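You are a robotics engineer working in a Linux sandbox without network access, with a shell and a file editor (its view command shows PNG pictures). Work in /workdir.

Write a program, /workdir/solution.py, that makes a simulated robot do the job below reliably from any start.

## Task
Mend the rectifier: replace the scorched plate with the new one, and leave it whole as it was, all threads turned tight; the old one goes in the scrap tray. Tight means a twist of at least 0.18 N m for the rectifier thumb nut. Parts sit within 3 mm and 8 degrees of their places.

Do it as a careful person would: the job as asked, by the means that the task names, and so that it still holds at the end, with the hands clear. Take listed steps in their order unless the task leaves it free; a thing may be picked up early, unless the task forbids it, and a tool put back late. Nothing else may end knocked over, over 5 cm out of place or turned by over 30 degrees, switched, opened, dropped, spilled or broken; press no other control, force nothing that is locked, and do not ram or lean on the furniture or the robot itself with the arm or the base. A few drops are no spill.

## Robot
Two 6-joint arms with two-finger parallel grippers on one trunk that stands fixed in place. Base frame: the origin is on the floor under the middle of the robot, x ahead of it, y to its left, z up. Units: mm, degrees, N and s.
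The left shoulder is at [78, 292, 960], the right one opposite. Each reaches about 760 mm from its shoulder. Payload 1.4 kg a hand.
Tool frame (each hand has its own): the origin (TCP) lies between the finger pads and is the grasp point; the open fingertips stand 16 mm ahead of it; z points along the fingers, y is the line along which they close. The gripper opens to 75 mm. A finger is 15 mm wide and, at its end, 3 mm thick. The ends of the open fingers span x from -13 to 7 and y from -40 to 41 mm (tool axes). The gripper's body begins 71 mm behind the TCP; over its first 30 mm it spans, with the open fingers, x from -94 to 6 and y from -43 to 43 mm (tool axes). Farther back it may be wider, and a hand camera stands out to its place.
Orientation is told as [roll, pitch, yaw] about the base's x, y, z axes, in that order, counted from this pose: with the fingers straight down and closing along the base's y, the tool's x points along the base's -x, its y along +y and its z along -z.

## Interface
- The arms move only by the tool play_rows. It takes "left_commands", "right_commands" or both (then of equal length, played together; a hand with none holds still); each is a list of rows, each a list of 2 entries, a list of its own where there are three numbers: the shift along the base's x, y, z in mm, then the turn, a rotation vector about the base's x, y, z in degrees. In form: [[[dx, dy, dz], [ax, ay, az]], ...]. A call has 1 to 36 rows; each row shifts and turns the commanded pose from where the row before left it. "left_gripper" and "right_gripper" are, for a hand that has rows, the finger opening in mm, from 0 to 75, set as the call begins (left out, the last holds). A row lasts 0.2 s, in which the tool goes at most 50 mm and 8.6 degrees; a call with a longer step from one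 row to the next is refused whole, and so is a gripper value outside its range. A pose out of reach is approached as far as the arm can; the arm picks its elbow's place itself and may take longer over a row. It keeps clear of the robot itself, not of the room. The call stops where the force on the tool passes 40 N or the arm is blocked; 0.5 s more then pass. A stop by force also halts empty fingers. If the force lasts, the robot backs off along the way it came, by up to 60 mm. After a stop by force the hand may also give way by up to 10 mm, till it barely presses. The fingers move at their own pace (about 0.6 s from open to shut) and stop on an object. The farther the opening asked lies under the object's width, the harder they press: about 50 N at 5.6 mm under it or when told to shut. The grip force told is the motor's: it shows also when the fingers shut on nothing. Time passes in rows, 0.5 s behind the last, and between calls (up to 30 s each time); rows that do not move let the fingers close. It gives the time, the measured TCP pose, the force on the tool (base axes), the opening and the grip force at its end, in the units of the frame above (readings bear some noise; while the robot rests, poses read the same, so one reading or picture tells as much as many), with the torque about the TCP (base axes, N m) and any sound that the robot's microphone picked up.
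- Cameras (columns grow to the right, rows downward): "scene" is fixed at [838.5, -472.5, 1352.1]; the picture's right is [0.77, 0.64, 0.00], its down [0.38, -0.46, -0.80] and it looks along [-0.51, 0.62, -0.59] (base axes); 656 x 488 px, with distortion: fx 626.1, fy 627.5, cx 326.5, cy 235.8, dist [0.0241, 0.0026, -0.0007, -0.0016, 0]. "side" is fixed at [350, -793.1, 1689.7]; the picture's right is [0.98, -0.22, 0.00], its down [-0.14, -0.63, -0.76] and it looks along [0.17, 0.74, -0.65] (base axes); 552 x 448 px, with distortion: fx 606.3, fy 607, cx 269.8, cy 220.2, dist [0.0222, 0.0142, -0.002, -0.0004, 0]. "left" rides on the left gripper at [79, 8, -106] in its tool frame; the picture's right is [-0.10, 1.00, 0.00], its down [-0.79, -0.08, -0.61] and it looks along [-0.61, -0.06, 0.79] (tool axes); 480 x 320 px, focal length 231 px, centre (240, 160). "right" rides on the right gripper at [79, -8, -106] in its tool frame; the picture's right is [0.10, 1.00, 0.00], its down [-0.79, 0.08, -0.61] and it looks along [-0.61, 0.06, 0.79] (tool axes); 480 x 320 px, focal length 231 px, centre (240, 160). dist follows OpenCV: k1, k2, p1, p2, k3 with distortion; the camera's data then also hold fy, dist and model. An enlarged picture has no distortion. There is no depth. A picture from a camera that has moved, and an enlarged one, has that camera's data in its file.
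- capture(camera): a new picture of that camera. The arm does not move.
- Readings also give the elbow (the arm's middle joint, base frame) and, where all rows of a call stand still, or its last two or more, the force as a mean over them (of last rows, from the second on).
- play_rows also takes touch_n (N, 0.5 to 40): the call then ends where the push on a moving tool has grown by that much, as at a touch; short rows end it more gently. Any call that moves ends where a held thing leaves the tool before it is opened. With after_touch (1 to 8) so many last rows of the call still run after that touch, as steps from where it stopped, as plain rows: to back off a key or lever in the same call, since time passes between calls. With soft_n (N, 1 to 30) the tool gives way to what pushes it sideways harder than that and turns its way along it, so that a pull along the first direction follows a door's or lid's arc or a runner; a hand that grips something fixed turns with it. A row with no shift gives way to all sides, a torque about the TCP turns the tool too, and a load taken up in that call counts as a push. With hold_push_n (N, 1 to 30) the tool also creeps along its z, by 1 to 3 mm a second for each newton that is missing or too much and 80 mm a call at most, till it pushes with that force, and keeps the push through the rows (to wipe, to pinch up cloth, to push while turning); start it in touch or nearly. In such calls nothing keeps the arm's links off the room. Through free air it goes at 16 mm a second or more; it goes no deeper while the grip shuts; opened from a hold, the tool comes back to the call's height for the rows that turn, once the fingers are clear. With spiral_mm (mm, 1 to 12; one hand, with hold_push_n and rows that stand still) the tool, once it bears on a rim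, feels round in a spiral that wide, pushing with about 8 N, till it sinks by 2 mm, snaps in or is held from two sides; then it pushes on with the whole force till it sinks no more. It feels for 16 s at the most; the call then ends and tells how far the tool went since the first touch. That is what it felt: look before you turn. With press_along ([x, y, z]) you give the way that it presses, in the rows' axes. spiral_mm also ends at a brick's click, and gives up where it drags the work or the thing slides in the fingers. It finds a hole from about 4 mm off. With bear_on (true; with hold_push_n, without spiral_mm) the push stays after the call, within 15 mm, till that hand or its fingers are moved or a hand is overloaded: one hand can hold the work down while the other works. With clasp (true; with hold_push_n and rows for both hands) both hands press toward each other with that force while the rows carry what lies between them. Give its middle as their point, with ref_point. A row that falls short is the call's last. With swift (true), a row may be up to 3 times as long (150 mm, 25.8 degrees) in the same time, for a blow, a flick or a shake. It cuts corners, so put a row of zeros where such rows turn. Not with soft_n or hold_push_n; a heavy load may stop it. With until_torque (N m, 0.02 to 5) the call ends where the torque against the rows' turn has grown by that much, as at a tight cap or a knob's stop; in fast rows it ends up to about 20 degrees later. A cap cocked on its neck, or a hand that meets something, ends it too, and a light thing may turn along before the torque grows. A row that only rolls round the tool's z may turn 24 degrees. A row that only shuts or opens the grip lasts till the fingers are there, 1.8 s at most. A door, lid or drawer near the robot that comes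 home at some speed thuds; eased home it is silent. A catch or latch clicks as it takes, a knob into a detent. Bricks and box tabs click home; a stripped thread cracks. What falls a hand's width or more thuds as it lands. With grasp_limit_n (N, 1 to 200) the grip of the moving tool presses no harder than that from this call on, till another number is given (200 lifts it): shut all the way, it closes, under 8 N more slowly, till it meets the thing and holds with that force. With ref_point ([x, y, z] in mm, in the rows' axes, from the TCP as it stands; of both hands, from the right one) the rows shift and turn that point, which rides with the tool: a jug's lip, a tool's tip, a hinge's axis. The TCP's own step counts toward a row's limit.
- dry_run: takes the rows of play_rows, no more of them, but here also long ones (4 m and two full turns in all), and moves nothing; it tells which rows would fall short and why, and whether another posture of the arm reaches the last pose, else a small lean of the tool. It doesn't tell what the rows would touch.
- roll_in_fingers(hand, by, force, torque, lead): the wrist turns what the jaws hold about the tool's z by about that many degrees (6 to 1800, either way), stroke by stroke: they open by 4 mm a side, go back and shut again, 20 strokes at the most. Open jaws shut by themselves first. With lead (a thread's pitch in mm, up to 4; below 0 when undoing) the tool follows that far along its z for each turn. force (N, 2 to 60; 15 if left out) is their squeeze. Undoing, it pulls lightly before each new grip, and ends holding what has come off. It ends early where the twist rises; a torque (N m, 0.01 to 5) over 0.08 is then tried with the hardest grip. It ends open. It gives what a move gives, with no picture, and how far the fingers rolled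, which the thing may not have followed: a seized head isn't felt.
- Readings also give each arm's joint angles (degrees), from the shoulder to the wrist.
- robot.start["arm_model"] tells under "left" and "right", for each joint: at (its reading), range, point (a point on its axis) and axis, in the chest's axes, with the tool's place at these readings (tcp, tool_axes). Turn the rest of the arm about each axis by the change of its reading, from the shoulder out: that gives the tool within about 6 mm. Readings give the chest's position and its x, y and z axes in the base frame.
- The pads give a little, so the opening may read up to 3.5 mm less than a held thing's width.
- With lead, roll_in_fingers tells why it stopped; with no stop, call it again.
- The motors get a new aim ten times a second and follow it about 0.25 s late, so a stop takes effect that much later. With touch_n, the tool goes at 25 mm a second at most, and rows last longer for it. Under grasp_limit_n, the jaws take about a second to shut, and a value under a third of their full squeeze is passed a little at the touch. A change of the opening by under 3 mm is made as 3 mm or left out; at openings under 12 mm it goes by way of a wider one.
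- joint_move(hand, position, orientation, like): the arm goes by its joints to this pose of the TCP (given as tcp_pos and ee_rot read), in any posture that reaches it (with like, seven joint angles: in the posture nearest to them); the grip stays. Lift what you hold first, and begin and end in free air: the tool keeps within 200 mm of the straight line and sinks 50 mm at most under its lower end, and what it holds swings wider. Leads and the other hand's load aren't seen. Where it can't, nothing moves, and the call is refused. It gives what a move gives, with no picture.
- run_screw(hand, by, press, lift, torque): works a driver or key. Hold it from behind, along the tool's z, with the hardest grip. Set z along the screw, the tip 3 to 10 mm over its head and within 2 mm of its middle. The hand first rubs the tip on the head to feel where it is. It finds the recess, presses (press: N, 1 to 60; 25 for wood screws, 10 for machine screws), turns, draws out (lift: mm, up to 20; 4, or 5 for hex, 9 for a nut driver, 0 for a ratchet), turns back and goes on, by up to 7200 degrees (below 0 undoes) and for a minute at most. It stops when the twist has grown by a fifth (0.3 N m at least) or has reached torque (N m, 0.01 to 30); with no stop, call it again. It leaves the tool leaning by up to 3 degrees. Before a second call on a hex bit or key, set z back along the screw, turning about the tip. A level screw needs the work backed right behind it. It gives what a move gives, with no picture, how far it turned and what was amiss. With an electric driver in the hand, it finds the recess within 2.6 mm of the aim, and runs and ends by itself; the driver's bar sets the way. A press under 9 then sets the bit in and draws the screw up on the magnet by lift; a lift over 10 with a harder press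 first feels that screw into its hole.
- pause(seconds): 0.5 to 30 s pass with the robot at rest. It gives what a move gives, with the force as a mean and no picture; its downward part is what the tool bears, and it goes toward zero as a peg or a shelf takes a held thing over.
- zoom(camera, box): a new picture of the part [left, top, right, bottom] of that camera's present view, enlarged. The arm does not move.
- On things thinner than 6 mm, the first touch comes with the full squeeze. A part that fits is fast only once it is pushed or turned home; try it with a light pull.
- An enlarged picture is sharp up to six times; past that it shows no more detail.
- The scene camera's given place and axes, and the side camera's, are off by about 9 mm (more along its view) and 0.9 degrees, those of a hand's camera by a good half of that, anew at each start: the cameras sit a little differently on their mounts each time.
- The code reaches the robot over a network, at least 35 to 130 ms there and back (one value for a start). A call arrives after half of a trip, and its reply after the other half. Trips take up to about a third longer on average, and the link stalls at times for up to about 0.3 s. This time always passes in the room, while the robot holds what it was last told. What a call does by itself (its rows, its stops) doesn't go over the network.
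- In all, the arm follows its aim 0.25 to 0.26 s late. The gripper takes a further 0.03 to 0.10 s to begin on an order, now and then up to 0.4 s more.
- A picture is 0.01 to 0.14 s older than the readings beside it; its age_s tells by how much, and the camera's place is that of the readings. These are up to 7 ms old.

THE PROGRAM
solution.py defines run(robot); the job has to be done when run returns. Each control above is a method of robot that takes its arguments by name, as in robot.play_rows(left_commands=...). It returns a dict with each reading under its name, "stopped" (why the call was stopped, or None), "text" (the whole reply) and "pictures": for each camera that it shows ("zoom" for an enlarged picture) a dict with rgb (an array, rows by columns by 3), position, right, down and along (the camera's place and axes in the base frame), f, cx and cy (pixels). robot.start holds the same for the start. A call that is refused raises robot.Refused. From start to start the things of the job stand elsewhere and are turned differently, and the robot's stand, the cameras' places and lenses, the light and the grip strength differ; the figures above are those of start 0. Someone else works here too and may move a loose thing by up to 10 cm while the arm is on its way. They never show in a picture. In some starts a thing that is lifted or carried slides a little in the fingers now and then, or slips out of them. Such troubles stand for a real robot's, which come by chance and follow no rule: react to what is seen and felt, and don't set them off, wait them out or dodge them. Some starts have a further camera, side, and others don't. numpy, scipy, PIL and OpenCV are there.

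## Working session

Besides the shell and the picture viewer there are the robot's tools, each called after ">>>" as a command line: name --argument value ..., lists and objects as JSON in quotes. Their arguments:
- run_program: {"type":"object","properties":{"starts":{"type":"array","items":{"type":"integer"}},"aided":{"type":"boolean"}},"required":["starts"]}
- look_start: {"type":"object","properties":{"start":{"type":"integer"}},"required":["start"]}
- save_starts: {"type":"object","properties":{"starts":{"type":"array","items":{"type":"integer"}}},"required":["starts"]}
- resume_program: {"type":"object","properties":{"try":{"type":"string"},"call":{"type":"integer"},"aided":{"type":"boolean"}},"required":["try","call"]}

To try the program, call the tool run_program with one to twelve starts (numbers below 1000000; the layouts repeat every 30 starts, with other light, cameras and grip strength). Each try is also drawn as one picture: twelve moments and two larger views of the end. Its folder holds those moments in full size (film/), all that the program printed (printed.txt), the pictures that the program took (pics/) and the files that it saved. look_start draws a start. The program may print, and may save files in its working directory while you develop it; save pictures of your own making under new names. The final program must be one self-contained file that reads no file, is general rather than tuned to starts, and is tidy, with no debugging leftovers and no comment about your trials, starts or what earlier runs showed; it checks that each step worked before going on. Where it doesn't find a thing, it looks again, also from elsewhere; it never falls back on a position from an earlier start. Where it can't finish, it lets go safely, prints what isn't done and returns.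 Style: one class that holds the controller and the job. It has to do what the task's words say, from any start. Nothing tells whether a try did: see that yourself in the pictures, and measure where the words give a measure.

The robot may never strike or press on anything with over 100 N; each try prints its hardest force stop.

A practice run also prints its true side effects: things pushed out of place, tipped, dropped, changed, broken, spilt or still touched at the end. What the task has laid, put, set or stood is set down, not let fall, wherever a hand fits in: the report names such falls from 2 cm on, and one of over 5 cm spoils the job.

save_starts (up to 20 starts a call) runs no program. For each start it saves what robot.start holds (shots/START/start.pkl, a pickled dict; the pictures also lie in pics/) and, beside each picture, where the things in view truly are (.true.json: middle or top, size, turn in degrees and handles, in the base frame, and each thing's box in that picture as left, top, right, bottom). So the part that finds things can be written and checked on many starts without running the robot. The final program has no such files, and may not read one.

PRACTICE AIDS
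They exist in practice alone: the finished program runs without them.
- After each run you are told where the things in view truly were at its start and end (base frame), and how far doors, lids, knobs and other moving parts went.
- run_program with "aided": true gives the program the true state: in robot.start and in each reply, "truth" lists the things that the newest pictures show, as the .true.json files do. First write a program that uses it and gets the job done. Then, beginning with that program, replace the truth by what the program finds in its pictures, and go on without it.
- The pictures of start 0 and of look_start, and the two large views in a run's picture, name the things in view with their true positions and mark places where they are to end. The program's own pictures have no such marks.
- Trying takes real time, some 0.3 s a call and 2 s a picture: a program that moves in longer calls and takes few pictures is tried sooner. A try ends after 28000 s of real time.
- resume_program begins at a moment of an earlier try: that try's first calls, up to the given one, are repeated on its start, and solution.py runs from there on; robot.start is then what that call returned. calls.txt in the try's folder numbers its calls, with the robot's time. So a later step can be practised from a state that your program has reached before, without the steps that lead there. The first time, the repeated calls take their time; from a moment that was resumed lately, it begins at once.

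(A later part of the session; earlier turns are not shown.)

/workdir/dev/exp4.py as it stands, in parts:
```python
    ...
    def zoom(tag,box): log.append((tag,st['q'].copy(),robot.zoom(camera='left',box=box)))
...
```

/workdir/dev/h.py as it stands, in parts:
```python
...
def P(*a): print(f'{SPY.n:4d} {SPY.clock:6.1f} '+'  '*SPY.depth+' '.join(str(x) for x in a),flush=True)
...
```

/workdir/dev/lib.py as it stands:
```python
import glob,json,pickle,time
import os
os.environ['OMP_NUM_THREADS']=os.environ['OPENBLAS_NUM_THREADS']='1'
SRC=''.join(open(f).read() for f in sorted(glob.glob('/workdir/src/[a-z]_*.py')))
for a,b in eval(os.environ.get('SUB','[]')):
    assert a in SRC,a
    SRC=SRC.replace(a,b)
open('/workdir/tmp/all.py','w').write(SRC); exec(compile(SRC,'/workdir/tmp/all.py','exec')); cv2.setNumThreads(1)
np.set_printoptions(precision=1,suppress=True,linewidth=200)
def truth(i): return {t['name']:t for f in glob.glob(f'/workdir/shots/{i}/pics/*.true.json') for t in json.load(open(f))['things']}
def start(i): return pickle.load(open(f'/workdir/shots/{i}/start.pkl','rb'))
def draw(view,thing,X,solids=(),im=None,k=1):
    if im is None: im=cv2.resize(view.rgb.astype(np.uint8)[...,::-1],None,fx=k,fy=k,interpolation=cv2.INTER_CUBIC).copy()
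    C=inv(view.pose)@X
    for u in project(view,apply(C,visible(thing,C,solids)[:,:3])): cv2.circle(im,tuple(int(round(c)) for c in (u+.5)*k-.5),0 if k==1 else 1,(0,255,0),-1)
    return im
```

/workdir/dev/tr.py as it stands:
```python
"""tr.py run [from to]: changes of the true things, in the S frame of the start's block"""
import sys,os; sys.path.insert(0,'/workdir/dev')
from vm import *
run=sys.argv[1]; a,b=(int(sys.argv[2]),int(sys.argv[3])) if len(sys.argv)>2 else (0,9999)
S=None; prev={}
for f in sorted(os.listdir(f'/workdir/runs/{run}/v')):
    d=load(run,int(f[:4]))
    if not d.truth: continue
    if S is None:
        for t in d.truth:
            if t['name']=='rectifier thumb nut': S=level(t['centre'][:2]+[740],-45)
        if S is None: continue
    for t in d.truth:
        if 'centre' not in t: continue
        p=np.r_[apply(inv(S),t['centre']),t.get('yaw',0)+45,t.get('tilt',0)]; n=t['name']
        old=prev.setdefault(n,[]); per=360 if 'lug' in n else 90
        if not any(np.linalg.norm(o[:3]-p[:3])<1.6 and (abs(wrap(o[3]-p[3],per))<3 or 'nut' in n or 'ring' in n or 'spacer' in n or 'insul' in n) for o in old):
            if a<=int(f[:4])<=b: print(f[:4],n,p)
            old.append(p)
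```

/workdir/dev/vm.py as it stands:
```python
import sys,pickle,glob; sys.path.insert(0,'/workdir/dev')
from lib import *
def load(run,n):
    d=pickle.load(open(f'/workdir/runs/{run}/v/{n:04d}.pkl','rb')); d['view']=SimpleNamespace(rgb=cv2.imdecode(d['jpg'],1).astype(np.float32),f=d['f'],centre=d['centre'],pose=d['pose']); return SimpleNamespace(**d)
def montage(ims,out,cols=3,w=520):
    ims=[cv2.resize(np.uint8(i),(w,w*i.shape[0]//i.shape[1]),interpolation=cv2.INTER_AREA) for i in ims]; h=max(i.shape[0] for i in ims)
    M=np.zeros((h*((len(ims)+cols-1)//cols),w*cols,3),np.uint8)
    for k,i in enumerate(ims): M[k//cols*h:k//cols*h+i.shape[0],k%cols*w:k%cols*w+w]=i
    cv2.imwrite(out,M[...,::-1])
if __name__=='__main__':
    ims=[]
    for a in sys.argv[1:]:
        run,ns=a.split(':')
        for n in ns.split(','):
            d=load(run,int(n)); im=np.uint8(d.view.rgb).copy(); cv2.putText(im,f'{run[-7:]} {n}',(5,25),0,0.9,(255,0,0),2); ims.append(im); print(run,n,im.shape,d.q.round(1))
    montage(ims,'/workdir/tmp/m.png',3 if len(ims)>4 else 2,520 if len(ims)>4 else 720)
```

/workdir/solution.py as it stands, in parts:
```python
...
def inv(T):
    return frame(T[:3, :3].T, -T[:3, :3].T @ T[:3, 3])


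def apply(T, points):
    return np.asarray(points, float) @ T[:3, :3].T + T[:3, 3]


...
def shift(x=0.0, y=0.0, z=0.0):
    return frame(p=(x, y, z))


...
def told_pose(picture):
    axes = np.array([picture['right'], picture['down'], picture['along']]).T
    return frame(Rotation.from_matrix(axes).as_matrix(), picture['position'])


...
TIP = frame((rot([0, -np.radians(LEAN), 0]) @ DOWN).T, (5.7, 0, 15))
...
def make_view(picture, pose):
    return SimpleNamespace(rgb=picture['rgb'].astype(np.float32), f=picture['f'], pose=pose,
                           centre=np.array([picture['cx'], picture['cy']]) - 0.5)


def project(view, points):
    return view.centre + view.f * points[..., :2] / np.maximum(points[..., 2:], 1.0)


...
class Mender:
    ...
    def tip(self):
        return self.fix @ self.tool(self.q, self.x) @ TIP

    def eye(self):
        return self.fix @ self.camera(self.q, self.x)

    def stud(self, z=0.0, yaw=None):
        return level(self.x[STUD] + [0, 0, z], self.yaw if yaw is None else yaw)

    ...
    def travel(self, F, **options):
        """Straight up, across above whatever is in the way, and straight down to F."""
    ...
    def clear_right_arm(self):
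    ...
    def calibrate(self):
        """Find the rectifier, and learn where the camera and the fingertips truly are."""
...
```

View /workdir/runs/027_start64/film.png

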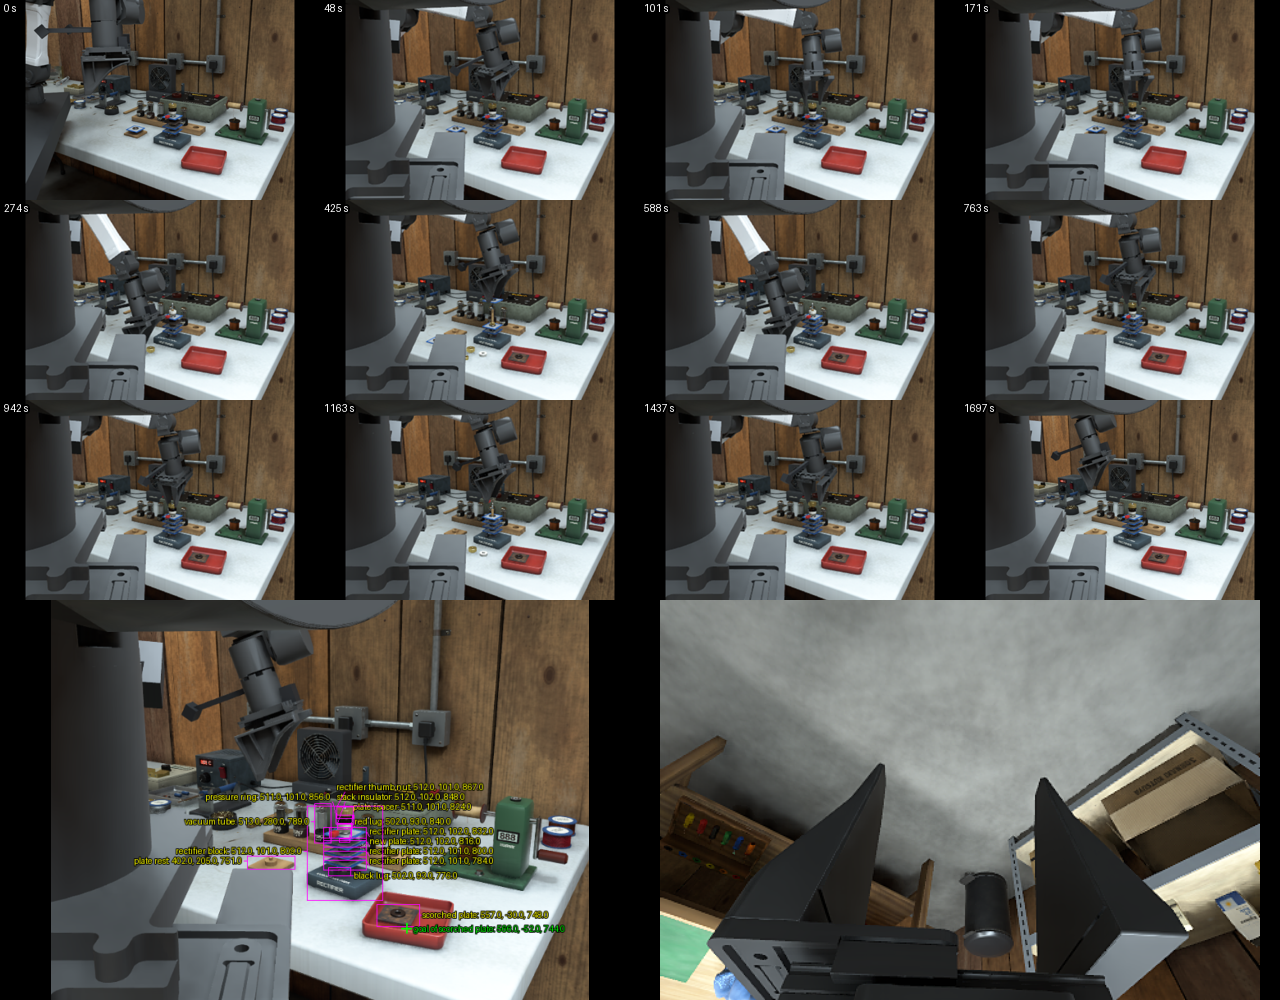

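```bash
cd /workdir && cat > tmp/x_hand.py <<'E'

def hook(m):
    def mend():
        m.clear_right_arm(); m.calibrate()
        out=[]
        for gap,dy,z in ((75,0,200),(75,90,200),(75,-45,200),(30,0,200),(30,90,200),(30,45,200),(75,45,200)):
            F=m.stud(z,m.yaw+dy)@shift(0,0,0)
            F=shift(-60,-40,0)@F
            try: m.travel(F,left_gripper=gap)
            except Exception as e: P('fail',e); continue
            for cam in ('scene','side'):
                if cam not in m.robot.start['pictures']: continue
                pic=m.robot.start['pictures'][cam]; v=make_view(pic,told_pose(pic))
                T=m.tip()@inv(TIP); c=apply(inv(v.pose)@T,[-30,0,-60]); u=project(v,c); h=int(115*v.f/c[2])
                box=[int(u[0]-h*4/3),int(u[1]-h),int(u[0]+h*4/3),int(u[1]+h)]
                H,W=pic['rgb'].shape[:2]; box=[max(box[0],0),max(box[1],0),min(box[2],W),min(box[3],H)]
                z_=m.robot.zoom(camera=cam,box=box)['pictures']['zoom']
                out.append((cam,gap,dy,T,z_))
            out.append(('left',gap,dy,m.tip()@inv(TIP),m.robot.capture(camera='left')['pictures']['left'],m.eye()))
        pickle.dump(out,open('hand.pkl','wb'))
    m.mend=mend
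E
cat src/[a-z]_*.py dev/h.py tmp/x_hand.py > solution.py && python -m py_compile solution.py && echo ok
```

```text
ok
```

>>> run_program --starts '[0]' --aided true

```text
start 0: the program ran to its end; ended at 79 s after 56 calls; force stops 0; side effects: none; picture: runs/028_start0/film.png
truly, at the start (base frame, mm): black lug middle [538.0, 129.0, 776.0], turned -45.0 degrees; rectifier plate middle [548.0, 138.0, 784.0], turned -45.0 degrees; rectifier plate middle [548.0, 138.0, 800.0], turned -45.0 degrees; new plate middle [438.0, 241.0, 760.0], turned -45.0 degrees; rectifier plate middle [548.0, 138.0, 832.0], turned -45.0 degrees; red lug middle [538.0, 129.0, 840.0], turned -45.0 degrees; stack insulator middle [548.0, 138.0, 848.0], turned -45.0 degrees; pressure ring middle [548.0, 138.0, 856.0], turned -45.0 degrees; rectifier thumb nut middle [548.0, 138.0, 867.0], turned -45.0 degrees; scorched plate middle [548.0, 138.0, 816.0], turned -45.0 degrees; scrap top [621.0, -15.0, 744.0], turned -44.0 degrees; plate rest middle [438.0, 241.0, 751.0], turned -45.0 degrees; vacuum tube middle [477.0, 386.0, 785.0], turned -45.0 degrees; vacuum tube middle [513.0, 350.0, 787.0], turned -45.0 degrees; vacuum tube middle [548.0, 315.0, 789.0], turned -45.0 degrees; rectifier block middle [548.0, 138.0, 809.0], turned -45.0 degrees
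truly, at the end (base frame, mm): black lug middle [538.0, 129.0, 776.0], turned -45.0 degrees; rectifier plate middle [548.0, 138.0, 784.0], turned -45.0 degrees; rectifier plate middle [548.0, 138.0, 800.0], turned -45.0 degrees; new plate middle [438.0, 241.0, 760.0], turned -45.0 degrees; rectifier plate middle [548.0, 138.0, 832.0], turned -45.0 degrees; red lug middle [538.0, 129.0, 840.0], turned -45.0 degrees; stack insulator middle [548.0, 138.0, 848.0], turned -45.0 degrees; pressure ring middle [548.0, 138.0, 856.0], turned -45.0 degrees; rectifier thumb nut middle [548.0, 138.0, 867.0], turned -45.0 degrees; scorched plate middle [548.0, 138.0, 816.0], turned -45.0 degrees; scrap top [621.0, -15.0, 744.0], turned -44.0 degrees; rectifier block middle [548.0, 138.0, 809.0], turned -45.0 degrees; plate rest middle [438.0, 241.0, 751.0], turned -45.0 degrees; vacuum tube middle [619.0, 244.0, 787.0], turned -45.0 degrees; vacuum tube middle [583.0, 280.0, 785.0], turned -45.0 degrees; scrap tray middle [621.0, -15.0, 751.0], turned -44.0 degrees
   0    0.0 clear_right_arm 
   1    4.2 calibrate 
   1    4.2   find_stack 
   5    8.0     stack [549.3 147.6 734.4] d [ 1.9 12.7  0. ] fix [-0. -0.  0.] yaw -41.9 (-1, 0, 1) q=0.95
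   7   12.9   stack [552.8 145.5 732.3] d [ 3.5 -2.1 -2.1] fix [ 0.  0. -0.] yaw -42.2 (-1, 0, 1) q=0.94
   9   18.0   stack [548.3 145.8 734.7] d [-4.4  0.4  2.3] fix [0.3 0.2 0.1] yaw -43.8 (-1, 0, 1) q=0.92
  11   21.1   stack [548.3 145.6 735.9] d [-0.1 -0.3  1.2] fix [ 0.5  1.  -0.5] yaw -44.6 (-1, 0, 1) q=0.93
  11   21.1   map_bench 
  18   33.2   calibrate_fingers 
  22   35.4   < calibrate_fingers  -> True 
  24   39.6   stack [548.1 146.  737.9] d [0.1 0.2 0.7] fix [ 0.1 -0.5  0.2] yaw -44.2 (-1, 0, 1) q=0.93
  26   44.2   stack [548.1 146.  738.1] d [0.  0.  0.2] fix [0.1 0.2 0.2] yaw -44.4 (-1, 0, 1) q=0.94
  28   49.6   stack [547.9 146.3 738.2] d [-0.1  0.4  0.1] fix [ 0.1 -0.3  0.3] yaw -44.2 (-1, 0, 1) q=0.93
  56   78.2 END
====================================================================================================================================================================================================================================================================================================================================================================================================================================================================================================================================================================================================================================================================================================================================================================================================================================================================================================================================================================================================================================================================================================================================================================================================================================================================================================================================================
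```

```bash
cd /workdir && cat > tmp/hd.py <<'E'
import sys; sys.path.insert(0,'/workdir/dev')
from vm import *
out=pickle.load(open('/workdir/runs/028_start0/hand.pkl','rb'))
ims=[]
for o in out:
    cam,gap,dy,T,pic=o[:5]
    if cam=='left': continue
    im=pic['rgb'].astype(np.float32); im=np.uint8(255*(im/255)**0.6); im=np.ascontiguousarray(im)
    cv2.putText(im,f'{cam} gap {gap} yaw {dy}',(5,25),0,0.8,(255,0,0),2); ims.append(im); print(cam,gap,dy,im.shape)
montage(ims[:8],'/workdir/tmp/m.png',3,560)
E
python tmp/hd.py
```

```text
scene 75 0 (489, 656, 3)
side 75 0 (449, 552, 3)
scene 75 90 (489, 656, 3)
side 75 90 (449, 552, 3)
scene 75 -45 (489, 656, 3)
side 75 -45 (449, 552, 3)
scene 30 0 (489, 656, 3)
side 30 0 (449, 552, 3)
scene 30 90 (489, 656, 3)
side 30 90 (449, 552, 3)
scene 30 45 (489, 656, 3)
side 30 45 (449, 552, 3)
scene 75 45 (489, 656, 3)
side 75 45 (449, 552, 3)
```

View /workdir/tmp/m.png

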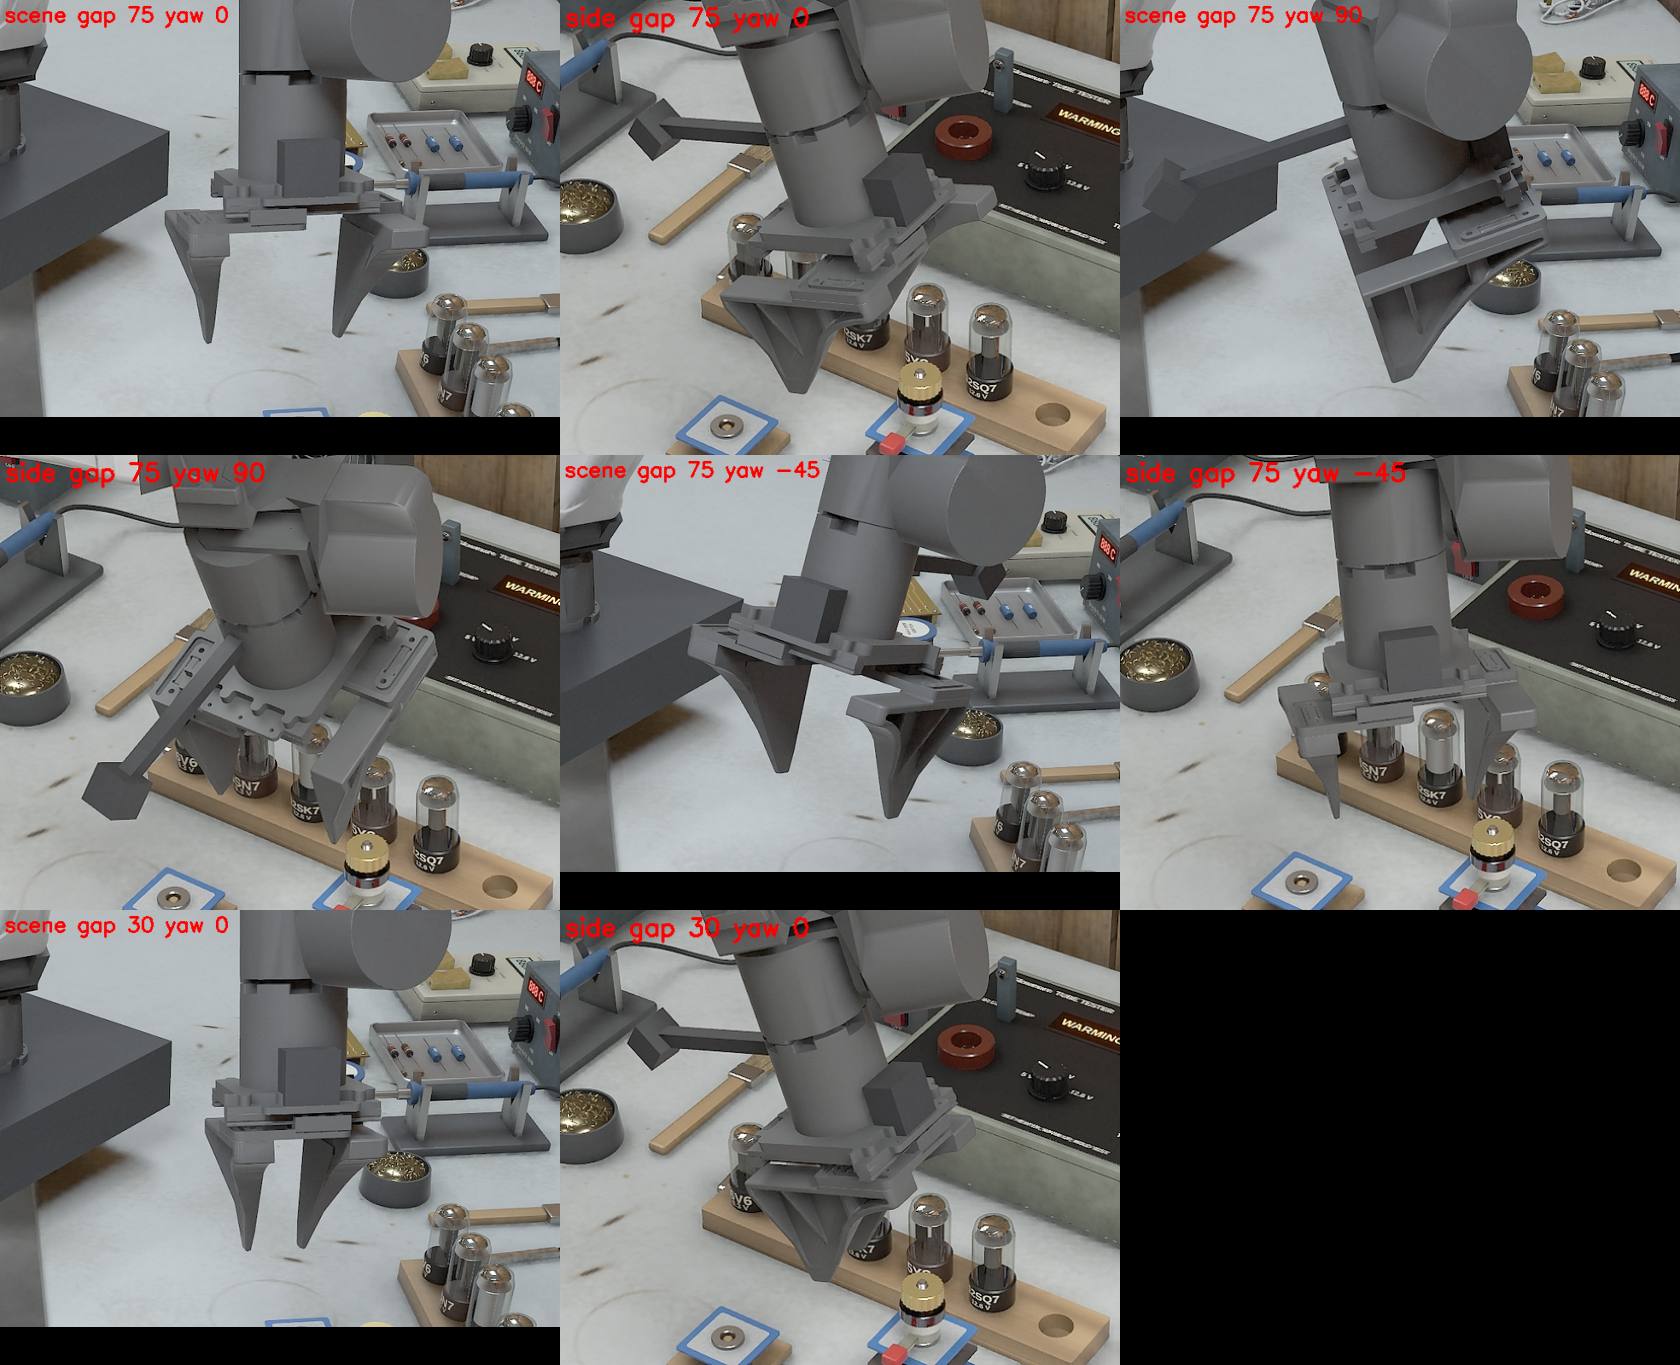

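```bash
cd /workdir && cat > tmp/hd2.py <<'E'
import sys; sys.path.insert(0,'/workdir/dev')
from vm import *
out=pickle.load(open('/workdir/runs/028_start0/hand.pkl','rb'))
ims=[]
# clicked fingertip of the -y finger in the 560-wide montage cells
click={('scene',75,0):(208,343),('side',75,0):(795-560,392),('scene',75,90):None,('side',75,90):(335,843-455),('scene',75,-45):(781-560,772-455),('side',75,-45):(1336-1120,818-455),('scene',30,0):(247,1250-910)}
for o in out:
    cam,gap,dy,T,pic=o[:5]
    if cam=='left' or not click.get((cam,gap,dy)): continue
    im=pic['rgb'].astype(np.float32); im=np.uint8(255*(im/255)**0.6); k=1.6; im=cv2.resize(im,None,fx=k,fy=k,interpolation=cv2.INTER_CUBIC)
    v=make_view(pic,told_pose(pic)); pr=lambda p: project(v,apply(inv(v.pose)@T,p))*k
    d=np.array(click[cam,gap,dy])*im.shape[1]/560-pr([0,-gap/2-1.5,16])
    def poly(ps,c): cv2.polylines(im,[np.int32(pr(ps)+d)],True,c,1,cv2.LINE_AA)
    for s in (-1,1):
        y0=s*gap/2; y1=s*(gap/2+25); yt=s*(gap/2+3)
        for z in (-60,-70): poly([(6,y0,z),(6,y1,z),(-88,y1,z),(-88,y0,z)],(255,0,0))
        poly([(6,yt,16),(6,y1,-60),(-88,y1,-60),(-7,yt,16)],(0,255,0))
    poly([(6,-43,-80),(6,43,-80),(-94,43,-80),(-94,-43,-80)],(255,255,0))
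    ims.append(im)
montage(ims,'/workdir/tmp/m.png',3,660)
E
python tmp/hd2.py
```

```text
(no output)
```

View /workdir/tmp/m.png

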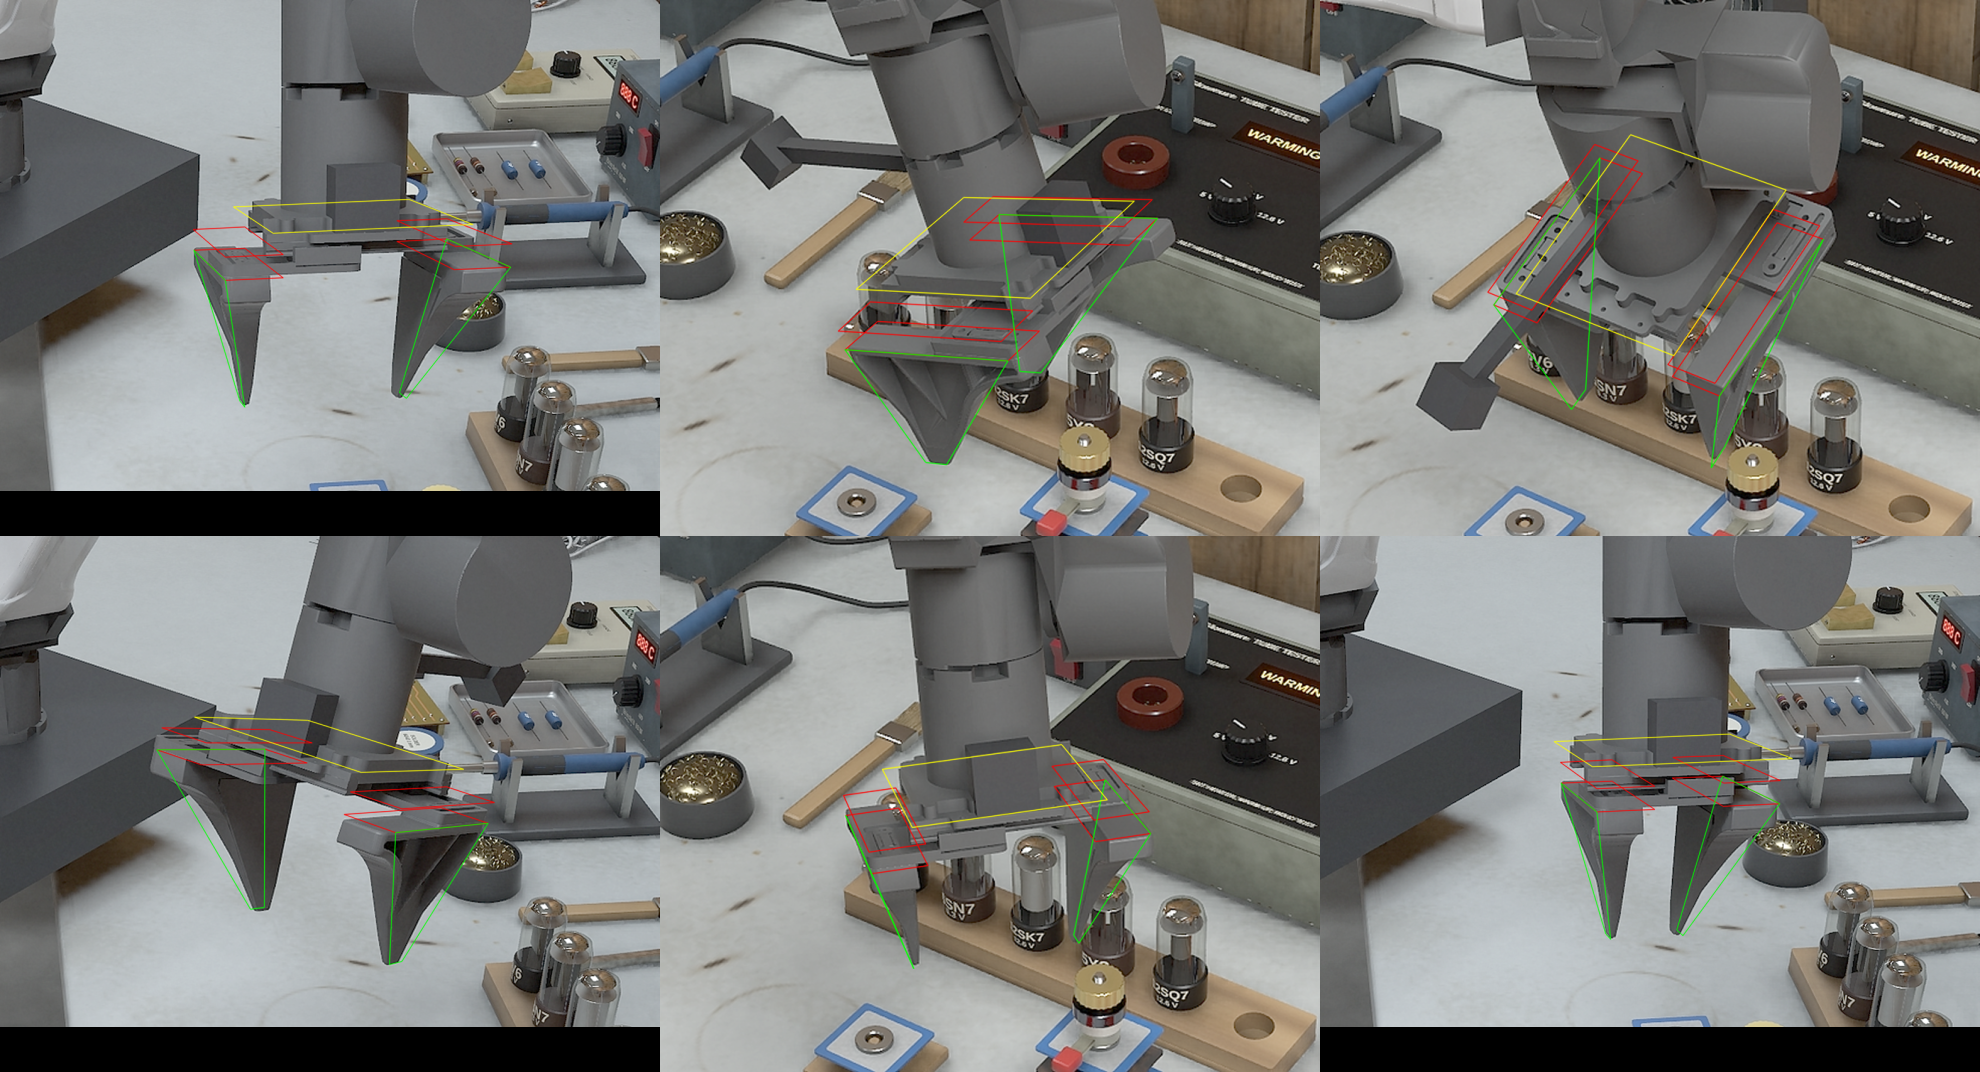

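```bash
cd /workdir; grep -E "^ *(12[3-9]|13[0-9]|14[0-9]|15[0-9]) " runs/027_start77/printed.txt | cut -c1-210 | head -50; python dev/tr.py 027_start77 100 400 | head; grep -n "^ *12[4-7] " runs/027_start77/calls.txt | cut -c1-300
```

```text
 123  267.1         < stroke -99.3 30.7 125.3 0 -> None tip S[ -1.1  -4.7 131.2]y75 gap 24.1 F [0.1, -0.1, 1.7] T -0.02
 124  268.9         < comes_off 125.6 30.7 -> True tip S[ -1.2  -4.  139.7]y75 gap 24.1 F [-0.3, -0.1, -1.4] T -0.01
 125  270.6       < lift_off  -> None tip S[ -1.2  -3.6 150.8]y75 gap 24.1 F [2.1, -2.2, 1.0] T 0.0
 125  270.6     park thumb nut
 125  270.6       < parking_pose thumb nut -> S[ -2.8 -95.5   6. ]y-0 
 126  274.4       !! play_rows stopped in row 15 (left hand): the held thing left the tool; the commanded pose is now the measured one ['heard: thud']
 126  274.4     XX park thumb nut RuntimeError('stopped in row 15 (left hand): the held thing left the tool; the commanded pose is now the measured one') tip S[ -3.7 -86.4 149.5]y7 gap 0.0 F [3.1, -2.2, 0.5] T 
 126  274.4   XX bring thumb nut park RuntimeError('stopped in row 15 (left hand): the held thing left the tool; the commanded pose is now the measured one') tip S[ -3.7 -86.4 149.5]y7 gap 0.0 F [3.1, -2.2, 0.5
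 126  274.4 XX take_apart  RuntimeError('stopped in row 15 (left hand): the held thing left the tool; the commanded pose is now the measured one') tip S[ -3.7 -86.4 149.5]y7 gap 0.0 F [3.1, -2.2, 0.5] T -0.02
 126  274.4 recover 
 126  274.4   let_go 
 127  275.6     !! play_rows None ['heard: thud']
 127  275.6     < release  -> None tip S[ -3.6 -85.5 148.9]y7 gap 47.9 F [-0.5, 0.1, 1.2] T -0.05
 131  280.9   stack [403.2  64.9 739.1] d [0.1 0.5 0.2] fix [-0.1 -0.2  0.2] yaw -44.5 (-1, 0, 1) q=0.92
 132  280.9   find thumb nut
 134  284.6     bench thumb nut 100 False S[  77.3 -106.4    0. ]y10 -> S[ 159.  -109.8   15.2]y10 q=0.45
 135  284.6     bench thumb nut 100 False S[ -80.2 -134.6    0. ]y10 -> S[-52.6 -32.1  -0.2]y10 q=0.34
 136  284.6     bench thumb nut 100 False S[49.2 51.1  0. ]y10 -> S[ 33.4 134.3  -1.3]y10 q=0.57
 137  284.6     bench thumb nut 100 False S[-108.3   22.9    0. ]y10 -> S[-78.  121.9   8.3]y10 q=0.44
 138  284.6     bench thumb nut 100 False S[ 105.5 -263.9    0. ]y10 -> S[ 137.5 -247.1   23.6]y10 q=0.35
 139  284.6     bench thumb nut 100 False S[ -52.  -292.1    0. ]y10 -> S[-107.8 -201.1   23.4]y10 q=0.21
 141  289.2     bench thumb nut 100 False S[  70.4 -139.8    0. ]y10 -> S[ 103.7 -198.8   -8.1]y10 q=0.23
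 142  289.2     bench thumb nut 100 False S[42.2 17.8  0. ]y10 -> S[  6.3 117.8  19.6]y10 q=0.49
 143  289.2     bench thumb nut 100 False S[ -87.1 -167.9    0. ]y10 -> S[-115.4 -221.7   -0.1]y10 q=0.11
 144  289.2     bench thumb nut 100 False S[-115.3  -10.4    0. ]y10 -> S[-74.7 -23.6  24.5]y10 q=0.38
 145  289.2     bench thumb nut 100 False S[ 14.1 175.3   0. ]y10 -> S[ 33.8 132.5  -2.7]y10 q=0.59
 146  289.2     bench thumb nut 100 False S[-143.4  147.1    0. ]y10 -> S[-153.7  172.1   24.9]y10 q=0.57
 148  293.4     bench thumb nut 100 False S[  51.  -142.6    0. ]y10 -> S[ 45.9 -67.5  22.7]y10 q=0.40
 149  293.4     bench thumb nut 100 False S[22.9 14.9  0. ]y10 -> S[ 44.5 -66.1  23.8]y10 q=0.39
 150  293.4     bench thumb nut 100 False S[-106.5 -170.7    0. ]y10 -> S[ -21.4 -121.8   -8.1]y10 q=0.38
 151  293.4     bench thumb nut 100 False S[-134.6  -13.2    0. ]y10 -> S[-74.8 -24.3  24.8]y10 q=0.40
 152  293.4     bench thumb nut 100 False S[ -5.2 172.4   0. ]y10 -> S[-31.7 163.7  22.4]y10 q=0.51
 153  293.4     bench thumb nut 100 False S[-162.7  144.3    0. ]y10 -> S[-217.   156.1   28.6]y10 q=0.49
 155  298.6     bench thumb nut 100 False S[  46.8 -112.9    0. ]y10 -> S[ 94.  -83.3   0.4]y10 q=0.23
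 156  298.6     bench thumb nut 100 False S[18.7 44.6  0. ]y10 -> S[ 31.2 136.7  -5.5]y10 q=0.55
 157  298.6     bench thumb nut 100 False S[  75.  -270.4    0. ]y10 -> S[  67.4 -206.4   -8.7]y10 q=0.20
 158  298.6     bench thumb nut 100 False S[204.3 -84.8   0. ]y10 -> S[ 294.5 -111.7    8.7]y10 q=0.41
 159  298.6     bench thumb nut 100 False S[176.2  72.8   0. ]y10 -> S[164.8 121.   17. ]y10 q=0.33
0111 rectifier thumb nut [  0.   0. 131. 105.   0.]
0129 rectifier thumb nut [-171.1  -62.2 -727.   -21.    90. ]
0180 counter reset key [219.2 179.6 137.   45.    0. ]
0294 test key [ -5.7 289.9  73.   45.    0. ]
124:124 268.9 s play_rows
125:125 270.6 s play_rows
126:126 274.4 s play_rows
127:127 275.6 s play_rows
```

```bash
cd /workdir && grep -E "parking_pose|bench .* 12 " runs/027_start61/printed.txt | cut -c1-150; echo; grep -E "^ *(13[7-9]|14[0-9]|15[0-9]|16[0-9]) " runs/027_start69/printed.txt | cut -c1-190 | head -60
```

```text
 113  270.2       < parking_pose thumb nut -> S[-26.4 -95.7   6. ]y0 
 117  279.9       bench thumb nut 12 True S[-26.9 -94.9   0. ]y1 -> S[-26.2 -94.4   2.6]y1 q=0.77
 125  295.7       < parking_pose pressure ring -> S[-74.8 -80.5   3.6]y0 
 129  303.2       bench pressure ring 12 True S[-74.7 -79.1   0. ]y1 -> S[-74.8 -78.5   1.7]y1 q=0.85
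 138  321.6       < parking_pose insulator -> S[ 12.8 -97.5   3. ]y0 
 142  329.4       bench insulator 12 True S[ 15.2 -95.1   0. ]y1 -> S[ 15.6 -94.    1.5]y1 q=0.72
 151  352.0       < parking_pose red lug -> S[-122.9  -87.     3.2]y0 
 155  359.4       bench red lug 12 True S[-121.1  -73.9    0. ]y-0 -> S[-121.9  -73.2   -0.1]y2 q=0.86
 165  384.7       < parking_pose plate -> S[ -75.9 -135.6    2. ]y0 
 169  392.4       bench plate 12 True S[ -77.5 -134.7    0. ]y-1 -> S[ -77.1 -133.9    1.9]y-0 q=0.92
 177  410.0       < parking_pose spacer -> S[ -17.  -142.6    4.3]y0 
 181  417.5       bench spacer 12 True S[ -14.4 -142.     0. ]y1 -> S[ -11.6 -141.8    1.7]y1 q=0.65

 137  308.1       bench insulator 12 True S[ -81.2 -136.8    0. ]y0 -> S[ -79.9 -137.2    0.6]y0 q=0.78
 137  308.1   bring red lug park
 137  308.1     take_off red lug
 139  312.4       stack [513.  170.  738.5] d [-0.2 -0.2  0.1] fix [ 0.1  0.1 -0. ] yaw -45.2 (-1, 0, 1) q=0.89
 139  312.4       < see_on_stud view red lug -> S[  0.   0. 100.]y-10 
 141  317.3       stack [512.3 168.2 738.4] d [-0.6 -1.8 -0.1] fix [ 0.2  0.9 -0.4] yaw -45.4 (-1, 0, 1) q=0.87
 143  321.8       < settle S[ -6.3 -12.8 102. ]y-10 (1.6,2.0,1.3) -> None tip S[ -5.2 -12.2 102.1]y-10 gap 70.6 F [-0.5, -0.2, 0.4] T 0.04
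 145  328.4       < release  -> None tip S[ -3.6 -13.8 104.9]y-10 gap 71.3 F [1.0, 0.1, 1.0] T 0.01
 145  328.4       XX grasp red lug S[ -0.   -0.1 101.7]y-10 G[ -4.  -13.5   2. ]y0p0 RuntimeError('the fingers missed the red lug') tip S[ -3.6 -13.8 104.9]y-10 gap 71.3 F [1.0, 0.1, 1.0] T 
 145  328.4     XX take_off red lug RuntimeError('the fingers missed the red lug') tip S[ -3.6 -13.8 104.9]y-10 gap 71.3 F [1.0, 0.1, 1.0] T 0.01
 145  328.4   XX bring red lug park RuntimeError('the fingers missed the red lug') tip S[ -3.6 -13.8 104.9]y-10 gap 71.3 F [1.0, 0.1, 1.0] T 0.01
 145  328.4 XX take_apart  RuntimeError('the fingers missed the red lug') tip S[ -3.6 -13.8 104.9]y-10 gap 71.3 F [1.0, 0.1, 1.0] T 0.01
 145  328.4 recover 
 145  328.4   let_go 
 147  331.0   < see_on_stud view red lug -> S[ 0.   0.  96.8]y-6 
 147  331.0 XX recover  RuntimeError('the red lug does not sit right') tip S[ -4.4 -12.7 157.3]y-0 gap 71.3 F [1.6, -0.5, 0.3] T -0.01
 147  331.0 recover 
 147  331.0   let_go 
 147  331.0 take_apart 
 147  331.0   bring red lug park
 147  331.0     take_off red lug
 149  336.6       stack [513.  169.4 738.5] d [0.6 1.2 0.1] fix [-0.3 -0.6  0.2] yaw -45.3 (-1, 0, 1) q=0.90
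 149  336.6       < see_on_stud view red lug -> S[ 0.   0.  99.5]y-6 
 151  343.0       stack [512.9 168.8 738.5] d [-0.1 -0.5  0. ] fix [ 0.   0.3 -0.3] yaw -45.4 (-1, 0, 1) q=0.87
 154  349.6       < settle S[ -5.4 -13.3 101.5]y-6 (1.6,2.0,1.3) -> None tip S[ -6.1 -13.8 101.7]y-6 gap 71.3 F [-0.6, 0.7, -0.8] T -0.01
 156  352.0       < release  -> None tip S[ -5.4 -14.5 105.2]y-6 gap 71.5 F [-0.3, 1.1, 1.3] T 0.01
 156  352.0       XX grasp red lug S[ -0.   -0.1 101.2]y-6 G[ -4.  -13.5   2. ]y0p0 RuntimeError('the fingers missed the red lug') tip S[ -5.4 -14.5 105.2]y-6 gap 71.5 F [-0.3, 1.1, 1.3] T 0
 156  352.0     XX take_off red lug RuntimeError('the fingers missed the red lug') tip S[ -5.4 -14.5 105.2]y-6 gap 71.5 F [-0.3, 1.1, 1.3] T 0.01
 156  352.0   XX bring red lug park RuntimeError('the fingers missed the red lug') tip S[ -5.4 -14.5 105.2]y-6 gap 71.5 F [-0.3, 1.1, 1.3] T 0.01
 156  352.0 XX take_apart  RuntimeError('the fingers missed the red lug') tip S[ -5.4 -14.5 105.2]y-6 gap 71.5 F [-0.3, 1.1, 1.3] T 0.01
 156  352.0 recover 
 156  352.0   let_go 
 158  354.5   < see_on_stud view red lug -> S[ 0.   0.  97.9]y-4 
 158  354.5 take_apart 
 158  354.5   bring red lug park
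 158  354.5     take_off red lug
 160  360.2       stack [513.1 169.4 738.5] d [0.2 0.6 0. ] fix [-0.1 -0.3  0. ] yaw -43.7 (-1, 0, 1) q=0.89
 160  360.2       < see_on_stud view red lug -> S[ 0.   0.  98.9]y-6 
 162  366.3       stack [512.9 168.3 738.3] d [-0.1 -1.1 -0.2] fix [ 0.   0.6 -0.3] yaw -44.0 (-1, 0, 1) q=0.90
 164  370.8       < settle S[ -5.3 -13.3  97.5]y-5 (1.6,2.0,1.3) -> None tip S[ -4.2 -13.7  96.9]y-5 gap 71.5 F [1.4, 0.5, -0.1] T -0.01
 165  372.5       < grasp red lug S[-0.  -0.1 97.1]y-5 G[ -4.  -13.5   2. ]y0p0 -> None tip S[ -3.5 -12.2  97.2]y-5 gap 47.9 F [1.1, -1.3, 0.8] T -0.01
 166  375.5       < lift_off  -> None tip S[ -3.4 -13.3 149.1]y-5 gap 47.9 F [-0.6, 0.2, -1.1] T 0.03
 166  375.5     park red lug
 166  375.5       < parking_pose red lug -> S[-116.6 -141.7    2.6]y0 
 168  383.4       < release  -> None tip S[-119.9 -140.6    3.9]y-0 gap 70.8 F [-0.6, 0.2, 1.0] T -0.03
```

```bash
cd /workdir && grep -l "left the tool" runs/*/printed.txt; grep -h "XX.*left the tool" runs/*/printed.txt | grep -E "XX (park|put_on|scrap|take_off|lift)" | sed 's/RuntimeError.*measured one..//' | cut -c1-160; ls -d runs/02[3-7]*| tr '\n' ' '; for r in runs/02[4-7]*; do echo $r $(grep -c " bring " $r/printed.txt) $(grep -c Trouble $r/printed.txt); done; python dev/tr.py 027_start70 1590 1700 | grep nut
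```

```text
runs/024_start43/printed.txt
runs/027_start70/printed.txt
runs/027_start77/printed.txt
 171  370.9     XX park spacer  tip S[ -72.3 -130.5    9.8]y-0 gap 0.0 F [-0.5, -0.2, 0.7] T 0.0
1597 3657.5     XX put_on thumb nut  tip S[  8.7 -85.8 148.5]y-0 gap 0.0 F [-0.3, -0.4, -1.2] T -0.02
 126  274.4     XX park thumb nut  tip S[ -3.7 -86.4 149.5]y7 gap 0.0 F [3.1, -2.2, 0.5] T -0.02
runs/023_start0 runs/023_start3 runs/023_start5 runs/023_start8 runs/024_start30 runs/024_start32 runs/024_start34 runs/024_start37 runs/024_start38 runs/024_start39 runs/024_start41 runs/024_start42 runs/024_start43 runs/024_start46 runs/024_start49 runs/024_start56 runs/025_start1 runs/025_start3 runs/026_start32 runs/026_start42 runs/026_start43 runs/027_start43 runs/027_start61 runs/027_start64 runs/027_start66 runs/027_start67 runs/027_start68 runs/027_start69 runs/027_start70 runs/027_start74 runs/027_start77 runs/027_start80 runs/027_start81 runs/024_start30 14 0
runs/024_start32 10 0
runs/024_start34 11 0
runs/024_start37 14 0
runs/024_start38 5 0
runs/024_start39 7 0
runs/024_start41 5 0
runs/024_start42 11 0
runs/024_start43 8 0
runs/024_start46 5 0
runs/024_start49 14 0
runs/024_start56 14 0
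runs/025_start1 0 0
runs/025_start3 0 0
runs/026_start32 14 0
runs/026_start42 14 0
runs/026_start43 8 6
runs/027_start43 14 0
runs/027_start61 14 0
runs/027_start64 28 3
runs/027_start66 14 0
runs/027_start67 24 1
runs/027_start68 14 0
runs/027_start69 18 3
runs/027_start70 66 12
runs/027_start74 22 1
runs/027_start77 10 6
runs/027_start80 14 0
runs/027_start81 19 3
1600 rectifier thumb nut [ 15.6 -50.9   7.  -70.  180. ]
1648 rectifier thumb nut [ -2.8 -83.4   7.   23.  179. ]
1656 rectifier thumb nut [-39.6  -2.8 151.   53.  179. ]
1664 rectifier thumb nut [-37.5  -2.1 157.   54.  179. ]
```

```bash
cd /workdir && grep -h " load \[" runs/027*/printed.txt | sed 's/.*load //' | tr -d '[]' | awk '{print $1,$2,$3,$4,$5,$6,$7}' | python -c "
import sys,numpy as np
a=np.array([[float(x.replace('q=','')) for x in l.split()] for l in sys.stdin]); print(len(a)); np.set_printoptions(precision=2,suppress=True)
print(a.mean(0),a.std(0),a.min(0),a.max(0)); print(a[(abs(a[:,0]-1)>3.2)|(abs(a[:,2])>3)|(abs(a[:,3:6]).max(1)>2)])"; grep -E "^ *(83[0-9]|82[0-9]|84[0-9]) " runs/027_start70/printed.txt | cut -c1-200 | head -40
```

```text
132
[ 0.63 -0.18  0.44  0.03  0.11 -0.    0.78] [1.58 0.08 1.15 0.49 0.64 0.19 0.07] [-3.1  -0.4  -2.7  -1.2  -1.7  -0.4   0.61] [4.2  0.1  3.2  1.6  1.8  1.3  0.91]
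[[-2.7  -0.2  -2.7  -0.3   0.5   0.3   0.9 ]
 [-2.7  -0.2  -2.7  -0.3   0.6   0.4   0.9 ]
 [ 3.   -0.2   3.2  -0.5  -0.2  -0.    0.86]
 [-3.1  -0.3  -0.4   0.4   1.1   0.    0.76]]
 820 1900.5       < settle S[-3.9 -0.8 89.3]y12 (1.6,2.0,1.3) -> None tip S[-3.5 -0.4 89.4]y12 gap 70.7 F [-0.3, 0.6, -0.6] T 0.04
 821 1902.1       < grasp plate S[ 0.   0.  87.5]y12 G[-4.   0.   1.8]y0p0 -> None tip S[-3.6 -0.1 89.4]y12 gap 48.6 F [-0.9, -0.3, 0.3] T 0.01
 822 1905.5       < lift_off  -> None tip S[ -5.6  -0.7 143.3]y12 gap 48.6 F [-0.6, 0.3, -1.0] T 0.0
 822 1905.5     park plate
 822 1905.5       < parking_pose plate -> S[ -87.9 -147.2    2.9]y0 
 824 1911.6       < release  -> None tip S[ -91.5 -146.3    4. ]y0 gap 71.8 F [-1.0, 1.5, 1.8] T -0.01
 826 1913.3       bench plate 12 True S[ -89.3 -146.4    0. ]y0 -> S[ -88.9 -146.1    3.3]y0 q=0.93
 826 1913.3   bring spacer park
 826 1913.3     take_off spacer
 828 1918.0       stack [465.   83.  736.5] d [ 0.1  0.9 -0. ] fix [-0.1 -0.5  0. ] yaw -45.1 (-1, 0, 1) q=0.94
 828 1918.0       < see_on_stud view spacer -> S[ 0.   0.  80.4]y-0 
 830 1921.6       stack [465.1  83.4 736.5] d [0.  0.4 0. ] fix [-0.  -0.2  0.2] yaw -45.1 (-1, 0, 1) q=0.93
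 832 1925.2       < grasp spacer S[ 0.   0.  79.5]y30 G[-4.   0.   2.8]y0p0 -> None tip S[-4.7 -3.2 81.8]y30 gap 14.3 F [0.3, 0.9, 0.2] T 0.03
 833 1928.9       XX lift_off  RuntimeError('the part is not in the fingers') tip S[-25.1 -10.7 114.3]y30 gap 7.6 F [-0.3, -0.2, -14.4] T 0.01
 833 1928.9     XX take_off spacer RuntimeError('the part is not in the fingers') tip S[-25.1 -10.7 114.3]y30 gap 7.6 F [-0.3, -0.2, -14.4] T 0.01
 833 1928.9   XX bring spacer park RuntimeError('the part is not in the fingers') tip S[-25.1 -10.7 114.3]y30 gap 7.6 F [-0.3, -0.2, -14.4] T 0.01
 833 1928.9 XX put_together  RuntimeError('the part is not in the fingers') tip S[-25.1 -10.7 114.3]y30 gap 7.6 F [-0.3, -0.2, -14.4] T 0.01
 833 1928.9 recover 
 833 1928.9   let_go 
 834 1930.0     < release  -> None tip S[-10.2  -5.9 138.4]y30 gap 37.5 F [0.5, -0.6, 0.2] T -0.02
 839 1935.6   find_stack 
 843 1940.3     stack [439.4  96.  737.2] d [-0.   0.   0.1] fix [ 0. -0. -0.] yaw -7.5 (-1, 0, 1) q=0.92
 845 1945.6   stack [439.4  96.1 737.1] d [-0.   0.1 -0. ] fix [ 0.  -0.   0.1] yaw -7.5 (-1, 0, 1) q=0.92
 846 1945.6   < see_on_stud view spacer -> S[ 0.   0.  80.4]y0 
 846 1945.6 put_together 
 846 1945.6   bring spacer park
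 846 1945.6     take_off spacer
 848 1950.2       stack [440.1  96.1 737.2] d [ 0.6 -0.   0. ] fix [-0.3  0.  -0.1] yaw -7.5 (-1, 0, 1) q=0.93
 848 1950.2       < see_on_stud view spacer -> S[ 0.   0.  82.1]y0 
```

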